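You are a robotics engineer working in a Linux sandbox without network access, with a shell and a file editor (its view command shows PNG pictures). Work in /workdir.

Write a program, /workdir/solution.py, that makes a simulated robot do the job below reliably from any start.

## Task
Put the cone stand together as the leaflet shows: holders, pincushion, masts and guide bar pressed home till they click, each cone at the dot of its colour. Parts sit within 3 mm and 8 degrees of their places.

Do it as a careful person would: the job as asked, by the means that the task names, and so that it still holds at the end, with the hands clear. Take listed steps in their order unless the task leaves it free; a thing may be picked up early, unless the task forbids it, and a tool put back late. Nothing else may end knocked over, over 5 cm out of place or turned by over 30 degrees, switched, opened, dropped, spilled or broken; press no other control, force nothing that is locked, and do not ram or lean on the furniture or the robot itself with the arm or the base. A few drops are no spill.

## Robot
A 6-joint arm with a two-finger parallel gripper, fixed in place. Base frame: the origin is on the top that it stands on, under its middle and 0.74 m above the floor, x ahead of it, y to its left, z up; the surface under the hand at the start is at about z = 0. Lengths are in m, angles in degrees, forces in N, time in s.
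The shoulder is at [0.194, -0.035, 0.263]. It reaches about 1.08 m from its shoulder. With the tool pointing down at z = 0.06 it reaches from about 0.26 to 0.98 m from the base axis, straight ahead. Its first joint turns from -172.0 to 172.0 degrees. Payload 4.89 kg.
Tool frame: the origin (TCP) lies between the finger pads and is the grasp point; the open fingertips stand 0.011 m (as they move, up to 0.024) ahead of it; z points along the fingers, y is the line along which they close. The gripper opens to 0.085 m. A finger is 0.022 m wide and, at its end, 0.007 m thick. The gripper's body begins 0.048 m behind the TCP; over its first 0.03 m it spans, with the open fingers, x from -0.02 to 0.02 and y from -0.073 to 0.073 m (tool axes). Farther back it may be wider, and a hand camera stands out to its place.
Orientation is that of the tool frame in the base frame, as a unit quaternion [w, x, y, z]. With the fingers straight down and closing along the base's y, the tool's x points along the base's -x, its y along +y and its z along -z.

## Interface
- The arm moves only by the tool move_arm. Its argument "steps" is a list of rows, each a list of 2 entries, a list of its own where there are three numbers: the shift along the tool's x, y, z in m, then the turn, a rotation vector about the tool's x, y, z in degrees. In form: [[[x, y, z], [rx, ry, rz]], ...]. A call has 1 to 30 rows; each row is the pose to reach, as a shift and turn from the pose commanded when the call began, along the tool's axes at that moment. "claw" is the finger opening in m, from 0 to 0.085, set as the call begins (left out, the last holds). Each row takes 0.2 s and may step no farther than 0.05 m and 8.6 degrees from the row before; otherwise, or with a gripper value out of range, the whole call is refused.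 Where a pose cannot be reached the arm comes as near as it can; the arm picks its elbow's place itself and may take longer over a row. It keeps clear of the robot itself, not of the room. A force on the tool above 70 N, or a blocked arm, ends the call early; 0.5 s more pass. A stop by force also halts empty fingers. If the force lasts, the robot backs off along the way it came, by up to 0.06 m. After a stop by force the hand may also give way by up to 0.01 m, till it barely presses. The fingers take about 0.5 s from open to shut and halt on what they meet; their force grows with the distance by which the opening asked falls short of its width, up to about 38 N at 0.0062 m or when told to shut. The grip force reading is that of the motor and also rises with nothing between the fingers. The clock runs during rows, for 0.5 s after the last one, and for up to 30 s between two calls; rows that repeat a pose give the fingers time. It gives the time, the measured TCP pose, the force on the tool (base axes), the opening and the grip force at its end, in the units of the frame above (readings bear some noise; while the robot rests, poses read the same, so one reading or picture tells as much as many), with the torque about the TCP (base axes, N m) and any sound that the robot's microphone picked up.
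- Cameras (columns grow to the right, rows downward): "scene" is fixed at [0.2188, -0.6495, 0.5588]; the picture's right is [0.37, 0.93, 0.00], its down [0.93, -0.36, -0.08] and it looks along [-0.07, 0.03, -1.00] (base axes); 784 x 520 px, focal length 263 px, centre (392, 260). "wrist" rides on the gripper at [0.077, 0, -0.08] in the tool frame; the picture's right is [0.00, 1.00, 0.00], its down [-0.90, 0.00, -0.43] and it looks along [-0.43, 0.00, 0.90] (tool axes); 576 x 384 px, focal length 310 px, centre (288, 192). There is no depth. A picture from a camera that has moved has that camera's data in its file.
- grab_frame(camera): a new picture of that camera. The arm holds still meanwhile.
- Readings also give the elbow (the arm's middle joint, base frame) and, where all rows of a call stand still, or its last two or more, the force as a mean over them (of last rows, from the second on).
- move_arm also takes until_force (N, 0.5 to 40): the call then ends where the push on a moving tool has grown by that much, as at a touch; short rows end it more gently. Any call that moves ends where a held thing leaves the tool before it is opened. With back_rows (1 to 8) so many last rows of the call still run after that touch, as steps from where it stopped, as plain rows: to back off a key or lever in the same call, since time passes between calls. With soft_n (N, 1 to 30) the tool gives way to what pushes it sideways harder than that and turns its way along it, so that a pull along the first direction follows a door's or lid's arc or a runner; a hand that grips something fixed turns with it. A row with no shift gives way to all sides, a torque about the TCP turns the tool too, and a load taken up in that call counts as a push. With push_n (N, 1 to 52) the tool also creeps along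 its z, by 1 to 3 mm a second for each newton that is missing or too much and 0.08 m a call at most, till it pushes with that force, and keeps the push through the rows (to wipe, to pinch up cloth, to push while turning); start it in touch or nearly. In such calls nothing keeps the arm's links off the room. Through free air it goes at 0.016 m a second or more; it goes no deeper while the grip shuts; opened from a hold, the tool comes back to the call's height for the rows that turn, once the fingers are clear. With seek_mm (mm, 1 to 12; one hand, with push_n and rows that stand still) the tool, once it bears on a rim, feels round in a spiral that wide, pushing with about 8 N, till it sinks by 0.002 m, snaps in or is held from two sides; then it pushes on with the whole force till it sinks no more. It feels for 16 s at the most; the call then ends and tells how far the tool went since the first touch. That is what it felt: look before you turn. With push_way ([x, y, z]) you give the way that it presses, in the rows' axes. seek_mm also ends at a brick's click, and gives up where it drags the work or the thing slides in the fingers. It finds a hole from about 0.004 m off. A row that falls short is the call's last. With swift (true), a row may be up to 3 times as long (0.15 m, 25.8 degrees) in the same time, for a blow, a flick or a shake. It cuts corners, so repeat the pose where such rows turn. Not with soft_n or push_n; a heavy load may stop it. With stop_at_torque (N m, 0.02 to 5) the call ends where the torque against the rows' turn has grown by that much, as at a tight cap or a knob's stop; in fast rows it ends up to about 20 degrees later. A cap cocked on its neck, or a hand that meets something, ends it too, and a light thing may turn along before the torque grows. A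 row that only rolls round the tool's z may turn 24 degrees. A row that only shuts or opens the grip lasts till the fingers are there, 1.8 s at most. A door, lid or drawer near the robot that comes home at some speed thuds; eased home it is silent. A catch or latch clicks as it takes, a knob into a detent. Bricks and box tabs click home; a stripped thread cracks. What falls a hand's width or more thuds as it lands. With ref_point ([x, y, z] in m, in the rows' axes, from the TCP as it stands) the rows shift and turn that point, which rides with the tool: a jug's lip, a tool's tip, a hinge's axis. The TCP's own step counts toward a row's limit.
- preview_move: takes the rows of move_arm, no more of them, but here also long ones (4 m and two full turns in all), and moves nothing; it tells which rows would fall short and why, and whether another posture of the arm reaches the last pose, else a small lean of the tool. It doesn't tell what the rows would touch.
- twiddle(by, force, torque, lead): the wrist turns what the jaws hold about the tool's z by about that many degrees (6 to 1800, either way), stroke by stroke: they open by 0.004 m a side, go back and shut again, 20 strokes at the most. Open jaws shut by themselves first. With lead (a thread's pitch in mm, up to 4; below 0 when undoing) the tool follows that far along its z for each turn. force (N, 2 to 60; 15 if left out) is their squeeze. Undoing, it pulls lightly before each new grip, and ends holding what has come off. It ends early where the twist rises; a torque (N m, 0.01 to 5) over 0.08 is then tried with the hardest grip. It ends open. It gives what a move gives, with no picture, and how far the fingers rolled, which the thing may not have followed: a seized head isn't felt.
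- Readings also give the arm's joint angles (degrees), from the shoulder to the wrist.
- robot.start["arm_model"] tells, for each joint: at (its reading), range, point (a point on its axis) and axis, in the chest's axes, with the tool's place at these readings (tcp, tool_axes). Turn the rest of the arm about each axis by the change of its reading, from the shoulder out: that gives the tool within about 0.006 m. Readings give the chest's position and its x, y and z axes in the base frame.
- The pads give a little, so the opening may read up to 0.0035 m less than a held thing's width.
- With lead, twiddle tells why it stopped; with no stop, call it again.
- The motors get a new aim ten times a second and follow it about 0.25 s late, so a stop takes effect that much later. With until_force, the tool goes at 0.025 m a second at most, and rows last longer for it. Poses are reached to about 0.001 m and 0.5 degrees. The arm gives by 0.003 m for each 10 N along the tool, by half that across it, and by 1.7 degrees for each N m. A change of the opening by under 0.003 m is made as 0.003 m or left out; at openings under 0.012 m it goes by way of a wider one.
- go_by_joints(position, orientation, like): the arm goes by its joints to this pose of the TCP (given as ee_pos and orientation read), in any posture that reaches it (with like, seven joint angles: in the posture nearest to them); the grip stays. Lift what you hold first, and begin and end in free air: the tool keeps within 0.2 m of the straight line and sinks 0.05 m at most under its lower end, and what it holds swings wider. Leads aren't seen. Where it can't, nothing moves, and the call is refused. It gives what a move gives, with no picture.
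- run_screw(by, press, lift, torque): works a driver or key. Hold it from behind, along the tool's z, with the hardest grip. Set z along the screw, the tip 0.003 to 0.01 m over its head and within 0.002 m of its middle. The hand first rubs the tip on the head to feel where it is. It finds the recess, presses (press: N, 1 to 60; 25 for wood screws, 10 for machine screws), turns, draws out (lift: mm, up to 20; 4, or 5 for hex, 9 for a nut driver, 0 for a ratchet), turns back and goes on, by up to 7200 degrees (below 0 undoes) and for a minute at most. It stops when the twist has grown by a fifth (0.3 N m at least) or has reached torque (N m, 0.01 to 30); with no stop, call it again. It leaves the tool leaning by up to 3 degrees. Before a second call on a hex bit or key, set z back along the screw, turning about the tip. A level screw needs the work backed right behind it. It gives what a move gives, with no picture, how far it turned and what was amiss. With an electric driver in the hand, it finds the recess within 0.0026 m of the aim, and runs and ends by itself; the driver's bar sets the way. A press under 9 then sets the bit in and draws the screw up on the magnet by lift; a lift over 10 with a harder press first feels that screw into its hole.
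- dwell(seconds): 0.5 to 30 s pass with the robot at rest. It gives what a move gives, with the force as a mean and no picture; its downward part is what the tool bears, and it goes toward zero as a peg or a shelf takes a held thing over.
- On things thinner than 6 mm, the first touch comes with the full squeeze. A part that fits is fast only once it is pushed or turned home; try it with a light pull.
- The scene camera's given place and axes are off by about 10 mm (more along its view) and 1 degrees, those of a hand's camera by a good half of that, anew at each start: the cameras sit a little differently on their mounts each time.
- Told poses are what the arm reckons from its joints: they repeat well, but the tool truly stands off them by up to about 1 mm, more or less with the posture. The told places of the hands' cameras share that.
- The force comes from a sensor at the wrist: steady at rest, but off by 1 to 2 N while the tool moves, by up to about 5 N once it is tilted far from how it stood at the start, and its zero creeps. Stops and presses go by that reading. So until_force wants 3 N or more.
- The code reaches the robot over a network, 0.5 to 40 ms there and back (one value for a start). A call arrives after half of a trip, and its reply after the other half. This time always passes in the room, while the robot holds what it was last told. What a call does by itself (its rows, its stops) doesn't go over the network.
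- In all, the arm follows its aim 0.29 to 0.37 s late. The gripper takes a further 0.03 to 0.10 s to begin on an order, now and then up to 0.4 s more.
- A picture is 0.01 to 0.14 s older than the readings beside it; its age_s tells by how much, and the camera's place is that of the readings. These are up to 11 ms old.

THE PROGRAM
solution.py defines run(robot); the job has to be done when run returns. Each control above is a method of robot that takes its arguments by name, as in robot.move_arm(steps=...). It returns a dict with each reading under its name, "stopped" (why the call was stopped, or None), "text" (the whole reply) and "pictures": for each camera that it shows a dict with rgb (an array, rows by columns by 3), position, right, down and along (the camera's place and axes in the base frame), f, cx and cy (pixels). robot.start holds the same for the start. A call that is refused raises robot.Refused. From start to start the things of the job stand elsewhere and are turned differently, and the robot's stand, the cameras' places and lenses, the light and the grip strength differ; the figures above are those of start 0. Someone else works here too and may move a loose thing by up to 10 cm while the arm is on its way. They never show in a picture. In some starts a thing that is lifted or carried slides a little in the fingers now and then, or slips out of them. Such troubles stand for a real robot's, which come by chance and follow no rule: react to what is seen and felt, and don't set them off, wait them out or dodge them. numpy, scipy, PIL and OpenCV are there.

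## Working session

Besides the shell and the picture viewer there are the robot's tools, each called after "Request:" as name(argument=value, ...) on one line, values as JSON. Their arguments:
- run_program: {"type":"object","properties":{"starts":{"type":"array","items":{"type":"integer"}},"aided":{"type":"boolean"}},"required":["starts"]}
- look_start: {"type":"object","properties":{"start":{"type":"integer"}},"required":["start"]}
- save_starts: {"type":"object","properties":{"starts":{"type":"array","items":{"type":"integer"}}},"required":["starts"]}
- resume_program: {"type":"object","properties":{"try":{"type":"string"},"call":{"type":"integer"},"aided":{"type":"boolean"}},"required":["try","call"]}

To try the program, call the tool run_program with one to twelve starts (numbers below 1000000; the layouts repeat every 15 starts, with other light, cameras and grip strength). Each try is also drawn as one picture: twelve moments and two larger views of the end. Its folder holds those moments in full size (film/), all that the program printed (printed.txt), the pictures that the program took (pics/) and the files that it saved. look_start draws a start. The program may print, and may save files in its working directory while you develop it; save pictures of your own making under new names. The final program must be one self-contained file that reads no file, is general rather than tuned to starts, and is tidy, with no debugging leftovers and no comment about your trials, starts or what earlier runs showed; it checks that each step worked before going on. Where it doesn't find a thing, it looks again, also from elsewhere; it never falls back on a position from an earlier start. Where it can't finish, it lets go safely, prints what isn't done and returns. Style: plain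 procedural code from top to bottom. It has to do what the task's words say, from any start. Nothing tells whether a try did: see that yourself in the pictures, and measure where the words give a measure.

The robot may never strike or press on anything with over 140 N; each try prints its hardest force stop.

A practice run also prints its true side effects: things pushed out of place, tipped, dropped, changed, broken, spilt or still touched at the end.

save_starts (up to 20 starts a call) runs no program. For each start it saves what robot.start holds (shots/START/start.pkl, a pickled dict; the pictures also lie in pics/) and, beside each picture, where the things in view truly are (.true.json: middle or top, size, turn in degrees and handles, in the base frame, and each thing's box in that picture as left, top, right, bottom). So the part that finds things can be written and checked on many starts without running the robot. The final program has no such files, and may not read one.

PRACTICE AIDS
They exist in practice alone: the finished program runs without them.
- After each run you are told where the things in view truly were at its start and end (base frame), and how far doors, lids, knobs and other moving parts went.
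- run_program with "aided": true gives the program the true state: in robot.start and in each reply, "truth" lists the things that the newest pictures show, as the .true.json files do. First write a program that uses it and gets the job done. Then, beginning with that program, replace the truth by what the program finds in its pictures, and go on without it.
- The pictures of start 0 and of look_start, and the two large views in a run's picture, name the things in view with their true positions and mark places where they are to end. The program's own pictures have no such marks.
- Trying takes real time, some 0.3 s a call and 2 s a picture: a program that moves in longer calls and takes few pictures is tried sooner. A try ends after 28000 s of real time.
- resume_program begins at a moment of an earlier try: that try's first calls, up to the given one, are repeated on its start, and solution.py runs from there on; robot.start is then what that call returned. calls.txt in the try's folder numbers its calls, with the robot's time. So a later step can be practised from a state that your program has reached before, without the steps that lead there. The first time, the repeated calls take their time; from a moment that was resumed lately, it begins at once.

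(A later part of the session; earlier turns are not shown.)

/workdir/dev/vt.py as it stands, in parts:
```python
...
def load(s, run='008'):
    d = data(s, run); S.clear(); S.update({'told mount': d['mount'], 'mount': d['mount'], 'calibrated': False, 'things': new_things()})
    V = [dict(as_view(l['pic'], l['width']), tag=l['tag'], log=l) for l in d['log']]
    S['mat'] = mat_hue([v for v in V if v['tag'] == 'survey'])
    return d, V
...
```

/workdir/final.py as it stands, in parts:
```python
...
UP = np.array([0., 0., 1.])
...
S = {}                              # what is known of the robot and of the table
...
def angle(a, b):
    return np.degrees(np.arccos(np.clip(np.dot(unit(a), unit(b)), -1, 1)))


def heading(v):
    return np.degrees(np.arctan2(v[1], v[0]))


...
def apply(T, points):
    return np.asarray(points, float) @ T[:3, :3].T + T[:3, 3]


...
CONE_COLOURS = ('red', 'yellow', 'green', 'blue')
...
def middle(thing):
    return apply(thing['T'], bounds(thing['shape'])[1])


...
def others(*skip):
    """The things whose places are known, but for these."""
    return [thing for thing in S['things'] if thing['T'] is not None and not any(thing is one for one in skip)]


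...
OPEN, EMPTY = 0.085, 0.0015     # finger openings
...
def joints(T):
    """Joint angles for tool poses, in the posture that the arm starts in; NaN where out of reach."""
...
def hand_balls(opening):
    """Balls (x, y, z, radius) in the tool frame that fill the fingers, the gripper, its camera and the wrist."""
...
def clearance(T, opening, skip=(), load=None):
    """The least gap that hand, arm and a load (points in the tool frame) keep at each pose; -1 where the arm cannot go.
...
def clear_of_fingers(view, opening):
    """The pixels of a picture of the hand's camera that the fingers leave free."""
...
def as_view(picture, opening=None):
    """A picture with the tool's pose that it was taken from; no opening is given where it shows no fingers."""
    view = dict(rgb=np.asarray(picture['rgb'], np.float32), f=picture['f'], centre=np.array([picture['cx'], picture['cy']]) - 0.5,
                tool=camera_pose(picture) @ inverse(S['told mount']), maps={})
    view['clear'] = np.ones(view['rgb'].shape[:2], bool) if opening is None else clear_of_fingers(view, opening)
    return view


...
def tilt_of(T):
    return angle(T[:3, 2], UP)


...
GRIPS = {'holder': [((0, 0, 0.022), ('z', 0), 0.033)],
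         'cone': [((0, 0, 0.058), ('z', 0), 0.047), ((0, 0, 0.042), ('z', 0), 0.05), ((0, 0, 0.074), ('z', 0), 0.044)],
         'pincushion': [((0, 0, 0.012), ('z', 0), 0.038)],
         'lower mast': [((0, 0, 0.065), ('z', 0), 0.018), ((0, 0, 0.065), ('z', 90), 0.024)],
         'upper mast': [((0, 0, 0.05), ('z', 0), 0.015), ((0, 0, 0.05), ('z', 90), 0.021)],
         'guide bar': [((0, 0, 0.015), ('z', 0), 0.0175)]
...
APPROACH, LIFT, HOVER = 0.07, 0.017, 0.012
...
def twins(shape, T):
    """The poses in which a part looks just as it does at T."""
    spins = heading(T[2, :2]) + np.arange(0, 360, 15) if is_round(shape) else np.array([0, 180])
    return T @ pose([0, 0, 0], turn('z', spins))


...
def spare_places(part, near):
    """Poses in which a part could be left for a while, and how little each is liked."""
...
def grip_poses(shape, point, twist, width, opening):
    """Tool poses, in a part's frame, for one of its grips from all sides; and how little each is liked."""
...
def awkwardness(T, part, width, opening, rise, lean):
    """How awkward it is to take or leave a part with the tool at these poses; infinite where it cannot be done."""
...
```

View /workdir/tmp/a.png

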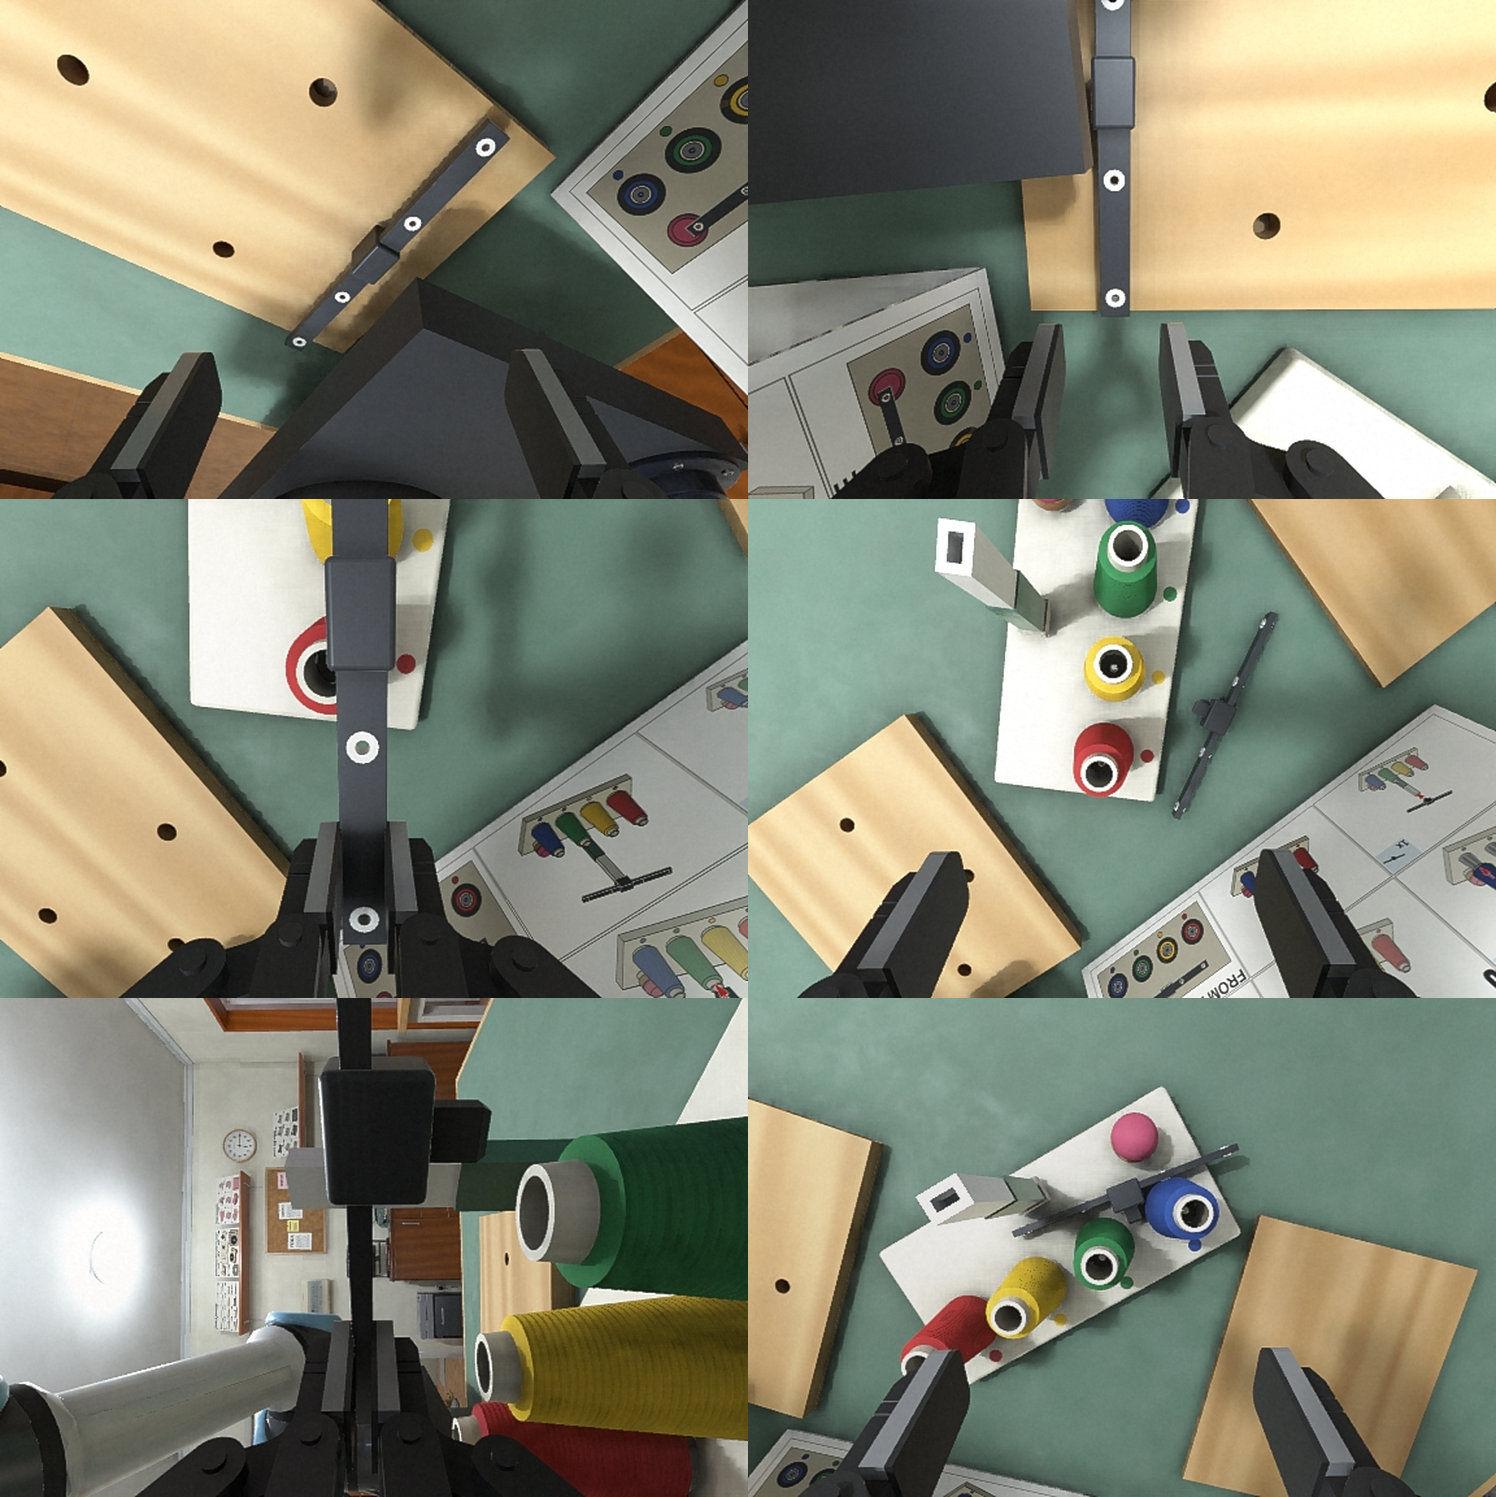

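```bash
cd /workdir/runs/012_start2; sed -E "s/np.int64//; s/, 'push_way': [^}]*//; s/ +/ /g" log.txt | grep -v "claw': 0.085" | awk '$1<=300' | cut -c1-170 | grep -v "^ [0-9]* [0-9]* \. {'claw': 0.0[0-9]" | head -190
```

```text
 0 0 survey ()
 34 79 measure_base -> at [ 0.313 -0.48 0.044] tilt 0 err [ 0.9 -0.4 1.7] tilt 0.0/0 yaw 0.3 marks 0.93 mount [7.0687 2.7021 2.3292]
 34 79 learn_table -> ('red', 'yellow', 'green', 'blue')
 34 79 advance ==== holder (failures 0)
 39 114 study -> holder at [ 0.298 -0.832 0.031] tilt 0 err [ 0.3 -0.8 -0.5] tilt 0.0/0
 39 114 take holder tool tilt 0 at [ 0. 0. 12.] open 0.049 gap 18.8 q [-83. 67. 45. 112. 90. 87.]
 43 123 . {'until_force': 6} [ 0.2978 -0.8316 0.0436] F [0. 0.4 0.4] w 0.0493
 44 125 . {'claw': 0} [ 0.2978 -0.8316 0.0439] F [0.3 0. 0.2] w 0.0319
 45 126 put_in holder
 46 128 . {} [ 0.2981 -0.8314 0.1642] F [ 0.3 0.5 -0.5] w 0.0 stopped in row 7: the held thing left the tool
 46 128 TROUBLE in line_up the holder slipped out of the fingers
 46 128 free_hand 
 47 129 advance ==== holder (failures 0)
 54 142 study -> holder at [ 0.298 -0.7 0.03 ] tilt 0 err [ 0.2 -0.6 -0.6] tilt 0.0/0
 54 142 take holder tool tilt 0 at [ 0. 0. 12.] open 0.049 gap 13.6 q [-82. 50. 80. 130. 90. -54.]
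 58 151 . {'until_force': 6} [ 0.2982 -0.6995 0.0434] F [-0.2 0.3 0.5] w 0.0487
 59 152 . {'claw': 0} [ 0.2982 -0.6996 0.0435] F [ 0. -0.3 0.8] w 0.0325
 60 154 put_in holder
 62 159 check_grip shift [ 0.3 -0.2 -0.5] turn [-0.1 -0.3 -0. ] support 0.35 at [ 0.379 -0.563 0.134] tilt 0 err [ 0.5 -0.4 -0.4] tilt 0.5/0
 62 159 base_stayed -> True at [ 0.313 -0.48 0.044] tilt 0 err [ 1. -0.3 1.7] tilt 0.0/0 yaw 0.3 xy [ 312.9764 -480.257 ]
 63 161 line_up -> home [ 0.379 -0.5633 0.0564] tilt 0
 64 164 . {'until_force': 4} [ 0.3787 -0.5633 0.0846] F [-0.6 -0.8 -0.1] w 0.0325 stopped in row 10: touch
 65 165 . {'push_n': 10} [ 0.3785 -0.5634 0.0794] F [-0.4 0.5 3.1] w 0.0325
 66 166 . {'push_n': (10)} [ 0.3787 -0.5634 0.0763] F [-1. 0.7 6.1] w 0.0325
 67 168 . {'push_n': (10)} [ 0.3788 -0.5632 0.0757] F [-3.6 0.5 9.4] w 0.0325
 68 169 . {'push_n': (17)} [ 0.3787 -0.5634 0.0745] F [-2. 3.9 15.3] w 0.0325
 69 170 . {'push_n': (24)} [ 0.3786 -0.5632 0.0667] F [-3.3 1.1 10.1] w 0.0325
 70 171 . {'push_n': (24)} [ 0.3785 -0.5635 0.0573] F [-3.3 1.7 10.1] w 0.0325 heard: snap
 72 175 put_in -> done
 72 175 advance ==== holder (failures 0)
 77 185 study -> holder at [ 0.356 -0.749 0.024] tilt 99 err [ 0.2 -0.1 0.6] tilt 99.1/99
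 77 185 take holder tool tilt 1 at [-5. 0. 23.] open 0.049 gap 22.3 q [-78. 58. 63. 120. 91. 147.]
 81 197 . {'until_force': 6} [ 0.3572 -0.7497 0.0415] F [0.6 0.4 0.6] w 0.0487
 82 199 . {'claw': 0} [ 0.3566 -0.7491 0.0419] F [-0.6 -0.2 0.5] w 0.0329
 83 200 put_down holder
 86 208 check_grip shift [-0.5 -0.1 0.4] turn [-0.2 1.6 -0.2] support 0.50 at [ 0.509 -0.351 0.054] tilt 100 err [ 0.3 0.5 -0.3] tilt 99.7/97
 88 212 . {'until_force': 3} [ 0.5111 -0.3487 0.0334] F [0. 0.5 1. ] w 0.0325 stopped in row 9: touch
 90 216 put_down -> at [ 0.51 -0.35 0.015] tilt 98
 90 216 advance ==== holder (failures 0)
 95 223 study -> holder at [ 0.51 -0.351 0.015] tilt 101 err [0.8 0.2 1.2] tilt 100.8/99
 95 223 take holder tool tilt 1 at [-5. 0. 23.] open 0.049 gap 23.6 q [ -52. 36. 112. 148. 89. -112.]
 99 235 . {'until_force': 6} [ 0.5095 -0.3507 0.0328] F [0. 0.7 0.1] w 0.0493
 100 236 . {'claw': 0} [ 0.5095 -0.3508 0.0328] F [0.3 1. 0.6] w 0.0325
 101 238 put_down holder
 103 240 check_grip shift [ 0.1 -0.2 1.5] turn [ 0.1 1.6 -0.1] support 0.52 at [ 0.51 -0.37 0.053] tilt 96 err [ 0.8 0.4 -0.1] tilt 96.2/95
 105 245 . {'until_force': 3} [ 0.5103 -0.3704 0.0331] F [-0.5 0.2 0.7] w 0.0325 stopped in row 9: touch
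 107 248 put_down -> at [ 0.51 -0.371 0.014] tilt 98
 107 248 advance ==== holder (failures 0)
 112 255 study -> holder at [ 0.51 -0.369 0.014] tilt 99 err [ 0.7 -0.5 -0.7] tilt 98.5/99
 112 255 take holder tool tilt 1 at [-5. 0. 23.] open 0.049 gap 21.5 q [-52. 37. 110. 147. 91. 98.]
 116 266 . {'until_force': 6} [ 0.5102 -0.3696 0.0326] F [-0.5 0.3 0.8] w 0.0487
 117 268 . {'claw': 0} [ 0.5102 -0.3696 0.0326] F [-0.5 0.4 0.9] w 0.0325
 118 269 put_down holder
 120 270 check_grip shift [-0.1 -0.1 0.8] turn [-0.2 0.7 -0.3] support 0.49 at [ 0.509 -0.349 0.053] tilt 99 err [ 0.4 -0.4 -0.6] tilt 98.6/97
 122 274 . {'until_force': 3} [ 0.5112 -0.3498 0.0329] F [-0.1 -0.2 1.5] w 0.0325 stopped in row 8: touch
 124 277 put_down -> at [ 0.51 -0.35 0.014] tilt 98
 124 277 advance ==== holder (failures 0)
 129 285 study -> holder at [ 0.511 -0.351 0.015] tilt 102 err [ 0.9 -0.5 0. ] tilt 101.6/99
 129 285 take holder tool tilt 2 at [-5. 0. 23.] open 0.049 gap 23.0 q [-52. 36. 113. 149. 88. -82.]
 133 297 . {'until_force': 6} [ 0.5111 -0.3509 0.0323] F [-0.1 0.2 0.8] w 0.0493
 134 299 . {'claw': 0} [ 0.5111 -0.351 0.0325] F [0.2 0.3 1.3] w 0.0329
 135 300 put_down holder
 137 301 check_grip shift [ 0.8 -0.1 1.2] turn [-0.1 1.6 0.1] support 0.53 at [ 0.51 -0.351 0.053] tilt 97 err [ 0.7 0.1 -0.6] tilt 96.6/95
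 139 306 . {'until_force': 3} [ 0.5109 -0.3492 0.033 ] F [-0.8 1.1 1.8] w 0.0329 stopped in row 8: touch
 141 308 put_down -> at [ 0.51 -0.35 0.014] tilt 98
 141 308 advance ==== holder (failures 0)
 146 316 study -> holder at [ 0.511 -0.352 0.014] tilt 99 err [ 0.8 -0.9 -0.6] tilt 98.8/99
 146 316 take holder tool tilt 39 at [-5. 0. 19.] open 0.049 gap 5.7 q [-69. 39. 120. 154. 51. -98.]
 150 329 . {'until_force': 6} [ 0.501 -0.3576 0.0282] F [ 0.9 1.2 -1.4] w 0.0493
 151 331 . {'claw': 0} [ 0.5009 -0.3577 0.0282] F [ 0.9 0.8 -1.1] w 0.0325
 152 332 put_down holder
 154 338 check_grip shift [-0.2 -0. 0.2] turn [0.3 0.8 0.1] support 0.55 at [ 0.51 -0.349 0.061] tilt 1 err [-0.3 -1.1 -0.8] tilt 0.9/1
 156 341 . {'until_force': 3} [ 0.518 -0.3368 0.0312] F [-0.2 -1.1 2.6] w 0.0325 stopped in row 8: touch
 158 344 put_down -> at [ 0.51 -0.35 0.022] tilt 0
 158 344 advance ==== holder (failures 0)
 164 356 study -> holder at [ 0.51 -0.349 0.021] tilt 0 err [ 0.4 -0.2 -0.6] tilt 0.0/0
 164 356 take holder tool tilt 0 at [ 0. 0. 12.] open 0.049 gap 27.2 q [-51. 35. 113. 148. 90. 72.]
 168 364 . {'until_force': 6} [ 0.5106 -0.3493 0.034 ] F [0.6 1.1 0.8] w 0.0493
 169 366 . {'claw': 0} [ 0.5106 -0.3494 0.0341] F [0.1 0. 1.1] w 0.0325
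 170 367 put_in holder
 172 373 check_grip shift [-0.3 -0.2 -0.1] turn [-0.2 0.5 0. ] support 0.42 at [ 0.325 -0.519 0.132] tilt 1 err [-0.3 -0.5 -1.3] tilt 0.8/0
 172 373 base_stayed -> True at [ 0.313 -0.48 0.044] tilt 0 err [ 0.7 -0.4 1.7] tilt 0.0/0 yaw 0.3 xy [ 312.6758 -480.3512]
 173 375 line_up -> home [ 0.3256 -0.5193 0.0568] tilt 1
 174 378 . {'until_force': 4} [ 0.3255 -0.5193 0.0835] F [-0.6 1.4 0.2] w 0.0325 stopped in row 11: touch
 175 379 . {'push_n': 10} [ 0.3253 -0.5195 0.0818] F [-0.4 2.7 7. ] w 0.0325
 176 380 . {'push_n': (17)} [ 0.3253 -0.5194 0.0753] F [-0.5 3.7 10.3] w 0.0325
 177 382 . {'push_n': (17)} [ 0.3253 -0.5194 0.0742] F [-0.9 5.6 16. ] w 0.0325
 178 383 . {'push_n': (24)} [ 0.3254 -0.5195 0.0685] F [-0.8 4.4 10.5] w 0.0325
 179 384 . {'push_n': (24)} [ 0.3253 -0.5193 0.0601] F [-1. 4. 10.6] w 0.0325
 180 386 . {'push_n': (24)} [ 0.3252 -0.5191 0.056 ] F [-2.4 8.2 21.9] w 0.0325 heard: snap
 182 389 put_in -> done
 182 389 advance ==== holder (failures 0)
 187 400 study -> holder at [ 0.355 -0.817 0.024] tilt 98 err [ 0.3 -0.3 -0.4] tilt 98.1/99
 187 400 take holder tool tilt 38 at [-2. 0. 21.] open 0.049 gap 16.1 q [-70. 65. 63. 151. 122. 52.]
 191 411 . {'until_force': 6} [ 0.3636 -0.8075 0.0405] F [0. 0.5 1.5] w 0.0493
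 192 413 . {'claw': 0} [ 0.3646 -0.8073 0.0445] F [0.9 2.9 9.3] w 0.0285
 193 415 put_down holder
 195 421 . {} [ 0.4506 -0.5447 0.199 ] F [-0.9 0.8 -0.5] w 0.0 stopped in row 14: the held thing left the tool
 195 421 TROUBLE in put_down the holder slipped out of the fingers
 195 421 free_hand 
 196 421 advance ==== holder (failures 1)
 201 432 study -> holder at [ 0.298 -0.831 0.03 ] tilt 0 err [ 0.8 -1.1 -0.7] tilt 0.0/0
 201 432 take holder tool tilt 0 at [ 0. 0. 12.] open 0.049 gap 19.7 q [-83. 67. 45. 112. 90. 94.]
 205 440 . {'until_force': 6} [ 0.2976 -0.8308 0.0432] F [0.6 2. 0.7] w 0.0493
 206 441 . {'claw': 0} [ 0.2976 -0.8309 0.0435] F [0.4 1. 0.7] w 0.0325
 207 442 put_in holder
 209 449 check_grip shift [ 0.2 -0.2 -0.3] turn [-0.4 -0.1 -0. ] support 0.32 at [ 0.272 -0.475 0.132] tilt 1 err [ 0.7 -0.5 -0.4] tilt 0.6/1
 209 449 base_stayed -> True at [ 0.313 -0.48 0.044] tilt 0 err [ 1. -0.3 1.7] tilt 0.0/0 yaw 0.3 xy [ 312.9557 -480.2724]
 210 451 line_up -> home [ 0.2721 -0.4755 0.0566] tilt 0
 211 454 . {'until_force': 4} [ 0.2719 -0.4755 0.0827] F [0.2 1.7 1.3] w 0.0325 stopped in row 11: touch
 212 455 . {'push_n': 10} [ 0.2716 -0.4754 0.0816] F [0.3 2.6 3.7] w 0.0325
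 213 456 . {'push_n': (17)} [ 0.2718 -0.4753 0.0752] F [-0.5 4. 11.1] w 0.0325
 214 457 . {'push_n': (17)} [ 0.2717 -0.4753 0.0744] F [-0.9 5.4 15.7] w 0.0325
 215 458 . {'push_n': (24)} [ 0.2718 -0.4753 0.0673] F [-0.5 4.1 10.2] w 0.0325
 216 460 . {'push_n': (24)} [ 0.2717 -0.4752 0.0589] F [-0.3 4.5 9.6] w 0.0325
 217 461 . {'push_n': (24)} [ 0.2721 -0.4753 0.0565] F [-0.9 8.8 21.3] w 0.0325 heard: snap
 219 464 put_in -> done
 219 464 advance ==== holder (failures 1)
 219 464 survey (array([ 0.4506, -0.5447, 0. ]), 0.16, 4)
 230 487 study -> holder at [ 0.428 -0.722 0.015] tilt 100 err [ 0.4 -0.7 -0.3] tilt 99.7/99
 230 487 take holder tool tilt 0 at [-2. 0. 22.] open 0.049 gap 12.1 q [-72. 59. 63. 122. 90. 22.]
 234 496 . {'until_force': 6} [ 0.4287 -0.7213 0.0354] F [0.7 0.8 0.5] w 0.0487
 235 498 . {'claw': 0} [ 0.4287 -0.7214 0.0356] F [0.7 0.9 0.8] w 0.0332
 236 499 put_down holder
 239 507 check_grip shift [-0.4 -0.2 -0. ] turn [-0. -0.7 -0.1] support 0.49 at [ 0.51 -0.351 0.054] tilt 97 err [ 0.5 -0.1 -1. ] tilt 97.4/97
 241 511 . {'until_force': 3} [ 0.5101 -0.3491 0.0358] F [0.6 0.8 0.8] w 0.0332 stopped in row 9: touch
 243 514 put_down -> at [ 0.51 -0.35 0.015] tilt 98
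 243 514 advance ==== holder (failures 1)
 248 521 study -> holder at [ 0.512 -0.35 0.015] tilt 102 err [ 0.8 -0.2 0.3] tilt 101.5/99
 248 521 take holder tool tilt 42 at [-2. 0. 21.] open 0.049 gap 13.7 q [ -61. 48. 86. 97. 70. -156.]
 252 533 . {'until_force': 6} [ 0.5112 -0.3641 0.0312] F [-0.7 0.3 -1.5] w 0.0493
 253 535 . {'claw': 0} [ 0.5111 -0.3648 0.0322] F [-1.4 0.8 1.5] w 0.0295
 254 536 put_down holder
 257 548 check_grip shift [ 0.8 -0.1 0.3] turn [-0.3 -0.5 -0.1] support 0.36 at [ 0.509 -0.07 0.063] tilt 0 err [ 1.1 -1.5 0.7] tilt 0.4/3
 259 552 . {'until_force': 3} [ 0.5197 -0.0867 0.0332] F [-2.4 -0.4 -0.6] w 0.0291 stopped in row 8: touch
 261 555 put_down -> at [ 0.51 -0.07 0.023] tilt 0
 261 555 advance ==== holder (failures 1)
 267 566 study -> holder at [ 0.509 -0.068 0.021] tilt 0 err [ 0.8 0.1 -1.1] tilt 0.0/0
 267 566 take holder tool tilt 0 at [ 0. 0. 12.] open 0.049 gap 26.3 q [ -26. 27. 132. 159. 90. -155.]
 271 574 . {'until_force': 6} [ 0.5092 -0.0678 0.0336] F [-0.6 0.6 0.8] w 0.0487
 272 575 . {'claw': 0} [ 0.5092 -0.0678 0.0343] F [-0.1 1.1 0.5] w 0.0319
 273 576 put_in holder
 276 585 check_grip shift [-0.4 -0.2 0.2] turn [ 0. 0.2 -0. ] support 0.55 at [ 0.22 -0.431 0.133] tilt 0 err [ 0.7 0.4 -1.2] tilt 0.5/0
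 276 585 base_stayed -> True at [ 0.313 -0.48 0.044] tilt 0 err [ 0.8 -0.5 1.7] tilt 0.0/0 yaw 0.3 xy [ 312.7992 -480.479 ]
 277 586 line_up -> home [ 0.2186 -0.4316 0.0571] tilt 0
 278 589 . {'until_force': 4} [ 0.2189 -0.4312 0.0841] F [0.4 1.2 1. ] w 0.0319 stopped in row 11: touch
 279 590 . {'push_n': 10} [ 0.2188 -0.4313 0.082 ] F [0.2 3.2 8.2] w 0.0319
 280 591 . {'push_n': (10)} [ 0.2188 -0.4314 0.0818] F [0. 3.2 8.8] w 0.0319
 281 592 . {'push_n': (17)} [ 0.2189 -0.4313 0.0755] F [-0.8 3.4 9.1] w 0.0319
 282 594 . {'push_n': (17)} [ 0.2189 -0.4314 0.0748] F [-0.3 5.2 15.1] w 0.0319
 283 595 . {'push_n': (24)} [ 0.2187 -0.4315 0.0694] F [-0.4 3.4 11.1] w 0.0319
 284 596 . {'push_n': (24)} [ 0.2189 -0.4313 0.0618] F [-1. 3.6 11.1] w 0.0319
 285 597 . {'push_n': (24)} [ 0.2188 -0.4311 0.0565] F [-0.8 5.7 16. ] w 0.0319 heard: snap
 287 601 put_in -> done
 287 601 advance ==== pincushion (failures 0)
 292 611 study -> pincushion at [ 0.437 -0.212 0.02 ] tilt 0 err [ 0.9 -0.6 -1. ] tilt 0.0/0
 292 611 take pincushion tool tilt 0 at [ 0. 0. 10.] open 0.054 gap 44.3 q [-47. 24. 135. 159. 90. -54.]
 296 619 . {'until_force': 6} [ 0.4373 -0.2121 0.0426] F [-0.2 1.3 0.5] w 0.0542
 297 621 . {'claw': 0} [ 0.4374 -0.2121 0.0428] F [-0.3 1.9 3.9] w 0.0375
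 298 622 put_in pincushion
 300 629 check_grip shift [ 1.3 -0. -0.5] turn [ 0.6 -1.7 -0. ] support 0.63 at [ 0.416 -0.51 0.08 ] tilt 2 err [ 0.2 -0.8 0.8] tilt 1.5/2
 300 629 base_stayed -> True at [ 0.313 -0.481 0.044] tilt 0 err [ 0.9 -0.6 1.7] tilt 0.0/0 yaw 0.4 xy [ 312.9235 -480.5943]
```

```bash
cd /workdir/dev; cat p1.py; cat > ld.py <<'E'
import sys, pickle, glob, re, time
sys.path.insert(0,'/workdir')
import numpy as np
np.set_printoptions(suppress=True, linewidth=200, precision=4)
exec(open('/workdir/final.py').read())
from PIL import Image
def states(run):
    out=[]; f=open(f'/workdir/runs/{run}/states.pkl','rb')
    pics=sorted(glob.glob(f'/workdir/runs/{run}/pics/*_wrist.png'),key=lambda s:int(re.findall(r'(\d+)_wrist',s)[0]))[1:]
    while True:
        try: s=pickle.load(f)
        except Exception: break
        s['file']=pics[len(out)] if len(out)<len(pics) else None; out.append(s)
    return out
def use(s, keep=False):
    import copy
    s=copy.deepcopy(s)
    S.update(mount=s['mount'],width=s['width'],mat=s['mat'],table=s['table'][0],things=s['things'],held=s['held'],calibrated=s['cal'],rng=np.random.default_rng(0),sounds=[],dots=CONE_COLOURS)
    S['told mount']=s['told']; S['table box']=s['table'][1]
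    v=view_of(s); S['at']=v['tool']; S['first view']=dict(v,clear=clear_of_fingers(v,OPEN))
    return v
def view_of(s):
    return as_view(dict(s['pic'],rgb=np.array(Image.open(s['file']).convert('RGB'))),s['width'])
E
cat > q1.py <<'E'
exec(open('ld.py').read())
st=states('012_start2')
s=[s for s in st if s['call']==98][0]; use(s)
part=min([t for t in others() if t['shape']=='holder'],key=lambda t:np.linalg.norm(middle(t)-[.51,-.35,0]))
print(middle(part),tilt_of(part['T']),heading(part['T'][:3,2]))
goals,dis=spare_places(part,middle(part))
up=np.array([tilt_of(T)<5 for T in goals])
point,twist,width=GRIPS['holder'][0]
G,c=grip_poses('holder',point,twist,width,width+.016)
same=twins('holder',part['T'])
for k in range(len(G)):
    T=same[:,None]@G[k:k+1]
    a=awkwardness(T,part,width,width+.016,LIFT,80)[:,0]+1.5*np.abs(T[:,0,2,1])
    b=awkwardness(goals[up]@G[k],part,width,width+.01,.03,72).min()
    j=a.argmin(); 
    if np.isfinite(b): 
        T0=same[[0,12]]@G[k]
        print(k,'pitch',round(angle(G[k][:3,2],-UP)),'dep',round(c[k],2),'take %.2f'%a.min(),'leave %.2f'%b,[ (round(angle(t[:3,2],-UP)),np.round(joints(t)),round(clearance(t,width+.016,[part])[0]*1000,1)) for t in T0 if t[2,2]<-.3])
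E
python3 q1.py
```

```text
from vz import *
import time, sys, glob
for f in sorted(glob.glob('/workdir/dev/m[1-8]_*.py')): exec(open(f).read())
np.set_printoptions(suppress=True, linewidth=200, precision=3)
class Fake:
    class Refused(Exception): pass
    def __init__(s, st): s.start = st; s.T = None; s.w = 0.085; s.calls = 0; s.rows = 0; s.worst = 1
    def move_arm(s, steps, claw=None, **o):
        T0 = S['at']; prev = T0; s.calls += 1; s.rows += len(steps); assert 1 <= len(steps) <= 30
        for sh, rv in steps:
            T = T0 @ pose(sh, from_rotvec(np.radians(rv)))
            d = np.linalg.norm(T[:3, 3] - prev[:3, 3]); a = np.degrees(np.linalg.norm(to_rotvec(prev[:3, :3].T @ T[:3, :3])))
            if d > 0.05 or a > 8.6: raise s.Refused('row %.3f %.1f' % (d, a))
            if not in_reach(T): print('   OUT', joints(T))
            prev = T
        if claw is not None: s.w = claw if claw > 0 or not S.get('gw') else S.pop('gw')
        q = Rotation.from_matrix(T[:3, :3]).as_quat()
        return dict(ee_pos=T[:3, 3], orientation=[q[3], *q[:3]], grip_width=s.w, stopped=None, text='heard: snap' if o.get('push_n', 0) > 15 else '')
def truth(s):
    th = {}
    for c in ('scene', 'wrist'):
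        for t in json.load(open(f'/workdir/shots/{s}/pics/000_{c}.true.json'))['things']: th[(t['name'], tuple(t['centre']))] = t
    return list(th.values())
def tname(t): return {'holder': 'cone holder', 'cone': t.get('colour', '') + ' overlock', 'base': 'stand base'}.get(t['shape'], t['shape'])
def setup(s, seed):
    rng = np.random.default_rng(seed); st = start(s); R = Fake(st); begin(R); S['calibrated'] = True; S['dots'] = CONE_COLOURS
    sc = as_view(st['pictures']['scene']); S['mat'] = mat_hue([sc]); note_table([sc])
    if s in STARTS:
        d = data(s); V = [as_view(l['pic'], l['width']) for l in d['log'][:8]]; S['mat'] = mat_hue(V); note_table(V)
    else:
        d = data(1 if s == 11 else 0); V = [as_view(l['pic'], l['width']) for l in d['log'][:8]]; S['mat'] = mat_hue(V); note_table(V)
    tr = truth(s); ref = truth(1 if s in (1, 11) else 0)
    for t in S['things'][1:]:
        if t['name'] == 'board': continue
        c = [u for u in tr if tname(t) in u['name']] or [u for u in ref if tname(t) in u['name']]
        u = c[0]
        if u in tr: tr.remove(u)
        Rm = turn('z', rng.uniform(0, 360) if u['tilt'] else u['yaw']) @ turn('y', u['tilt'])
        if t['shape'] == 'leaflet': Rm = turn('z', u['yaw']) @ turn('x', 63)
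        t['T'] = pose(np.array(u['centre']) - Rm @ bounds(t['shape'])[1], Rm)
    b1, b2 = [t for t in S['things'] if t['name'] == 'board']; bar = named('guide bar')['T']
    b2['shape'] = 'mast board'; out = bar[:3, 1] * np.sign(bar[:3, 1] @ (middle(named('lower mast')) - bar[:3, 3]))
    b2['T'] = pose((bar[:3, 3] + out * 0.09) * [1, 1, 0], bar[:3, :3])
    b1['T'] = pose([0.26, -0.765, 0], turn('z', 90)) if s not in (1, 11) else pose([0.18, 0.29, 0])
    return R
study = lambda part: None
look = lambda: None
check_grip = lambda v: None
base_stayed = lambda v: True
in_place = lambda p, v: True
fit = lambda *a, **k: None
support = lambda *a: 1
_take, _put_in, _put_down = take, put_in, put_down
def tl(T): return round(angle(T[:3, 2], -UP))
def take(part, T, G, width, opening):
    S['gw'] = width; P = T @ G
    S['line'] = '%-11s t%3d pick %2d roll %2d gap %4.1f at %s op %.0f' % (part['name'], tilt_of(T), tl(P), np.degrees(np.arcsin(abs(P[2, 1]))), 1000 * min(clearance(P, o, [part])[0] for o in (width, opening)), np.round(apply(G, UP * fingertip(width)) * 1000), (opening - width) * 500)
    _take(part, T, G, width, opening)
_let_go = let_go
def let_go(o):
    if S['held']:
        g = 1000 * clearance(S['at'], o, [])[0]
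        if VERB or g < 9 or tl(S['at']) > 0 or 'pick  0' not in S['line']: print('  ', S['line'], '-> %2d gap %.1f tilt %d' % (tl(S['at']), g, tilt_of(S['at'] @ S['held']['grip'])))
    held = S['held']; _let_go(o)
    if held and S.pop('down', 0): held['T'] = shifted(held['T'], 0.004 * UP)
def put_down(*a):
    S['down'] = 1; _put_down(*a)
VERB = False
if __name__ == '__main__':
  for s in [int(a) for a in sys.argv[1:]] or range(15):
    R = setup(s, s); t0 = time.time(); print('start', s)
    assemble(); stand_clear()
    print('   left', [p['name'] for p in loose_parts()], 'calls', R.calls, 'rows', R.rows, '%.0f s' % (time.time() - t0))
[ 0.5098 -0.3508  0.0152] 100.8272056343975 -119.4878204509177
0 pitch 0 dep 0.0 take inf leave 0.01 []
1 pitch 0 dep 0.45 take inf leave 0.01 []
2 pitch 0 dep 0.8 take inf leave 0.01 []
3 pitch 0 dep 0.0 take inf leave 0.01 []
4 pitch 0 dep 0.45 take inf leave 0.01 []
5 pitch 0 dep 0.8 take inf leave 0.01 []
6 pitch 10 dep 0.0 take inf leave 0.16 []
7 pitch 10 dep 0.45 take inf leave 0.16 []
8 pitch 10 dep 0.8 take inf leave 0.16 []
9 pitch 10 dep 0.0 take inf leave 0.16 []
10 pitch 10 dep 0.45 take inf leave 0.16 []
11 pitch 10 dep 0.8 take inf leave 0.16 []
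12 pitch 20 dep 0.0 take inf leave 0.40 []
13 pitch 20 dep 0.45 take inf leave 0.39 []
14 pitch 20 dep 0.8 take inf leave 0.39 []
15 pitch 20 dep 0.0 take inf leave 0.39 []
16 pitch 20 dep 0.45 take inf leave 0.39 []
17 pitch 20 dep 0.8 take inf leave 0.39 []
18 pitch 30 dep 0.0 take inf leave 0.71 [(71, array([ -71.,   56.,   86.,   80.,   45., -160.]), np.float64(-62.5))]
19 pitch 30 dep 0.45 take inf leave 0.71 [(71, array([ -72.,   56.,   86.,   80.,   46., -160.]), np.float64(-61.1))]
20 pitch 30 dep 0.8 take inf leave 0.71 [(71, array([ -72.,   56.,   86.,   79.,   46., -160.]), np.float64(-59.9))]
21 pitch 30 dep 0.0 take inf leave 0.70 [(71, array([-71.,  56.,  86.,  80.,  45.,  20.]), np.float64(-18.9))]
22 pitch 30 dep 0.45 take inf leave 0.70 [(71, array([-72.,  56.,  86.,  80.,  46.,  20.]), np.float64(-21.2))]
23 pitch 30 dep 0.8 take inf leave 0.70 [(71, array([-72.,  56.,  86.,  79.,  46.,  20.]), np.float64(-22.4))]
24 pitch 40 dep 0.0 take inf leave 1.10 [(61, array([ -70.,   51.,   93.,   94.,   48., -150.]), np.float64(-39.2))]
25 pitch 40 dep 0.45 take inf leave 1.10 [(61, array([ -70.,   51.,   92.,   94.,   49., -151.]), np.float64(-37.0))]
26 pitch 40 dep 0.8 take inf leave 1.10 [(61, array([ -71.,   51.,   92.,   93.,   49., -151.]), np.float64(-35.3))]
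27 pitch 40 dep 0.0 take inf leave 1.09 [(61, array([-70.,  51.,  93.,  94.,  48.,  30.]), np.float64(3.6))]
28 pitch 40 dep 0.45 take inf leave 1.09 [(61, array([-70.,  51.,  92.,  94.,  49.,  29.]), np.float64(3.4))]
29 pitch 40 dep 0.8 take inf leave 1.09 [(61, array([-71.,  51.,  92.,  93.,  49.,  29.]), np.float64(2.3))]
30 pitch 50 dep 0.0 take inf leave 1.57 [(51, array([ -68.,   46.,   98.,  107.,   53., -142.]), np.float64(-15.1))]
31 pitch 50 dep 0.45 take inf leave 1.57 [(51, array([ -69.,   46.,   98.,  106.,   53., -142.]), np.float64(-14.7))]
32 pitch 50 dep 0.8 take inf leave 1.57 [(51, array([ -69.,   46.,   97.,  106.,   53., -142.]), np.float64(-17.4))]
36 pitch 60 dep 0.0 take inf leave 2.13 [(41, array([ -66.,   43.,  102.,  118.,   58., -134.]), np.float64(-4.5))]
37 pitch 60 dep 0.45 take inf leave 2.13 [(41, array([ -66.,   42.,  102.,  117.,   58., -135.]), np.float64(-4.1))]
38 pitch 60 dep 0.8 take inf leave 2.13 [(41, array([ -66.,   42.,  102.,  117.,   58., -135.]), np.float64(-3.2))]
```

```bash
cd /workdir/dev; cat >> q1.py <<'E'
print('----')
for k in (27,30,36):
  T=[t for t in same[[0,12]]@G[k] if t[2,2]<-.3][0]
  print(k,'all',clearance(T,.049,[part]),'none',clearance(T,.049,S['things']),[(o['name'],np.round(middle(o),3),clearance(T,.049,[t for t in S['things'] if t is not o])) for o in others(part) if clearance(T,.049,[t for t in S['things'] if t is not o])<.01])
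  b=hand_balls(.049); z=apply(T,b[:,:3])[:,2]-b[:,3]; print(b[z.argmin()],z.min(), T[:3,3])
print(S['mount'])
E
python3 q1.py | sed -n '/----/,$p'
```

```text
----
27 all [0.0036] none [0.0036] [('robot stand', array([ 0.015, -0.04 ,  0.5  ]), array([0.0036])), ('leaflet', array([ 0.013, -0.481,  0.133]), array([0.0036])), ('base', array([ 0.313, -0.48 ,  0.044]), array([0.0036])), ('board', array([ 0.251, -0.199,  0.01 ]), array([0.0036])), ('board', array([ 0.261, -0.766,  0.005]), array([0.0036])), ('red cone', array([ 0.16 , -0.718,  0.057]), array([0.0036])), ('yellow cone', array([ 0.235, -0.813,  0.058]), array([0.0036])), ('green cone', array([ 0.16 , -0.814,  0.057]), array([0.0036])), ('blue cone', array([ 0.233, -0.694,  0.058]), array([0.0036])), ('pincushion', array([ 0.437, -0.211,  0.02 ]), array([0.0036])), ('lower mast', array([ 0.23 , -0.258,  0.054]), array([0.0036])), ('upper mast', array([ 0.241, -0.138,  0.047]), array([0.0036])), ('holder', array([ 0.298, -0.831,  0.03 ]), array([0.0036])), ('holder', array([ 0.355, -0.817,  0.024]), array([0.0036])), ('holder', array([ 0.379, -0.563,  0.044]), array([0.0036])), ('guide bar', array([ 0.161, -0.192,  0.023]), array([0.0036]))]
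[-0.011  -0.0245  0.021   0.    ] 0.0018177176148078608 [ 0.5042 -0.3608  0.0216]
30 all [-0.0151] none [-0.0151] [('robot stand', array([ 0.015, -0.04 ,  0.5  ]), array([-0.0151])), ('leaflet', array([ 0.013, -0.481,  0.133]), array([-0.0151])), ('base', array([ 0.313, -0.48 ,  0.044]), array([-0.0151])), ('board', array([ 0.251, -0.199,  0.01 ]), array([-0.0151])), ('board', array([ 0.261, -0.766,  0.005]), array([-0.0151])), ('red cone', array([ 0.16 , -0.718,  0.057]), array([-0.0151])), ('yellow cone', array([ 0.235, -0.813,  0.058]), array([-0.0151])), ('green cone', array([ 0.16 , -0.814,  0.057]), array([-0.0151])), ('blue cone', array([ 0.233, -0.694,  0.058]), array([-0.0151])), ('pincushion', array([ 0.437, -0.211,  0.02 ]), array([-0.0151])), ('lower mast', array([ 0.23 , -0.258,  0.054]), array([-0.0151])), ('upper mast', array([ 0.241, -0.138,  0.047]), array([-0.0151])), ('holder', array([ 0.298, -0.831,  0.03 ]), array([-0.0151])), ('holder', array([ 0.355, -0.817,  0.024]), array([-0.0151])), ('holder', array([ 0.379, -0.563,  0.044]), array([-0.0151])), ('guide bar', array([ 0.161, -0.192,  0.023]), array([-0.0151]))]
[ 0.0906  0.     -0.0928  0.027 ] -0.015062681430197008 [ 0.5048 -0.3597  0.0236]
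36 all [-0.0045] none [0.0043] [('robot stand', array([ 0.015, -0.04 ,  0.5  ]), array([0.0043])), ('leaflet', array([ 0.013, -0.481,  0.133]), array([0.0043])), ('base', array([ 0.313, -0.48 ,  0.044]), array([-0.0045])), ('board', array([ 0.251, -0.199,  0.01 ]), array([0.0043])), ('board', array([ 0.261, -0.766,  0.005]), array([0.0043])), ('red cone', array([ 0.16 , -0.718,  0.057]), array([0.0043])), ('yellow cone', array([ 0.235, -0.813,  0.058]), array([0.0043])), ('green cone', array([ 0.16 , -0.814,  0.057]), array([0.0043])), ('blue cone', array([ 0.233, -0.694,  0.058]), array([0.0043])), ('pincushion', array([ 0.437, -0.211,  0.02 ]), array([0.0043])), ('lower mast', array([ 0.23 , -0.258,  0.054]), array([0.0043])), ('upper mast', array([ 0.241, -0.138,  0.047]), array([0.0043])), ('holder', array([ 0.298, -0.831,  0.03 ]), array([0.0043])), ('holder', array([ 0.355, -0.817,  0.024]), array([0.0043])), ('holder', array([ 0.379, -0.563,  0.044]), array([0.0043])), ('guide bar', array([ 0.161, -0.192,  0.023]), array([0.0043]))]
[0.011  0.0245 0.021  0.    ] 0.0021476764237293826 [ 0.5056 -0.3583  0.0252]
[[-0.0047 -0.8979 -0.4402  0.0846]
 [ 1.     -0.0079  0.0055  0.0024]
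 [-0.0084 -0.4401  0.8979 -0.0778]
 [ 0.      0.      0.      1.    ]]
```

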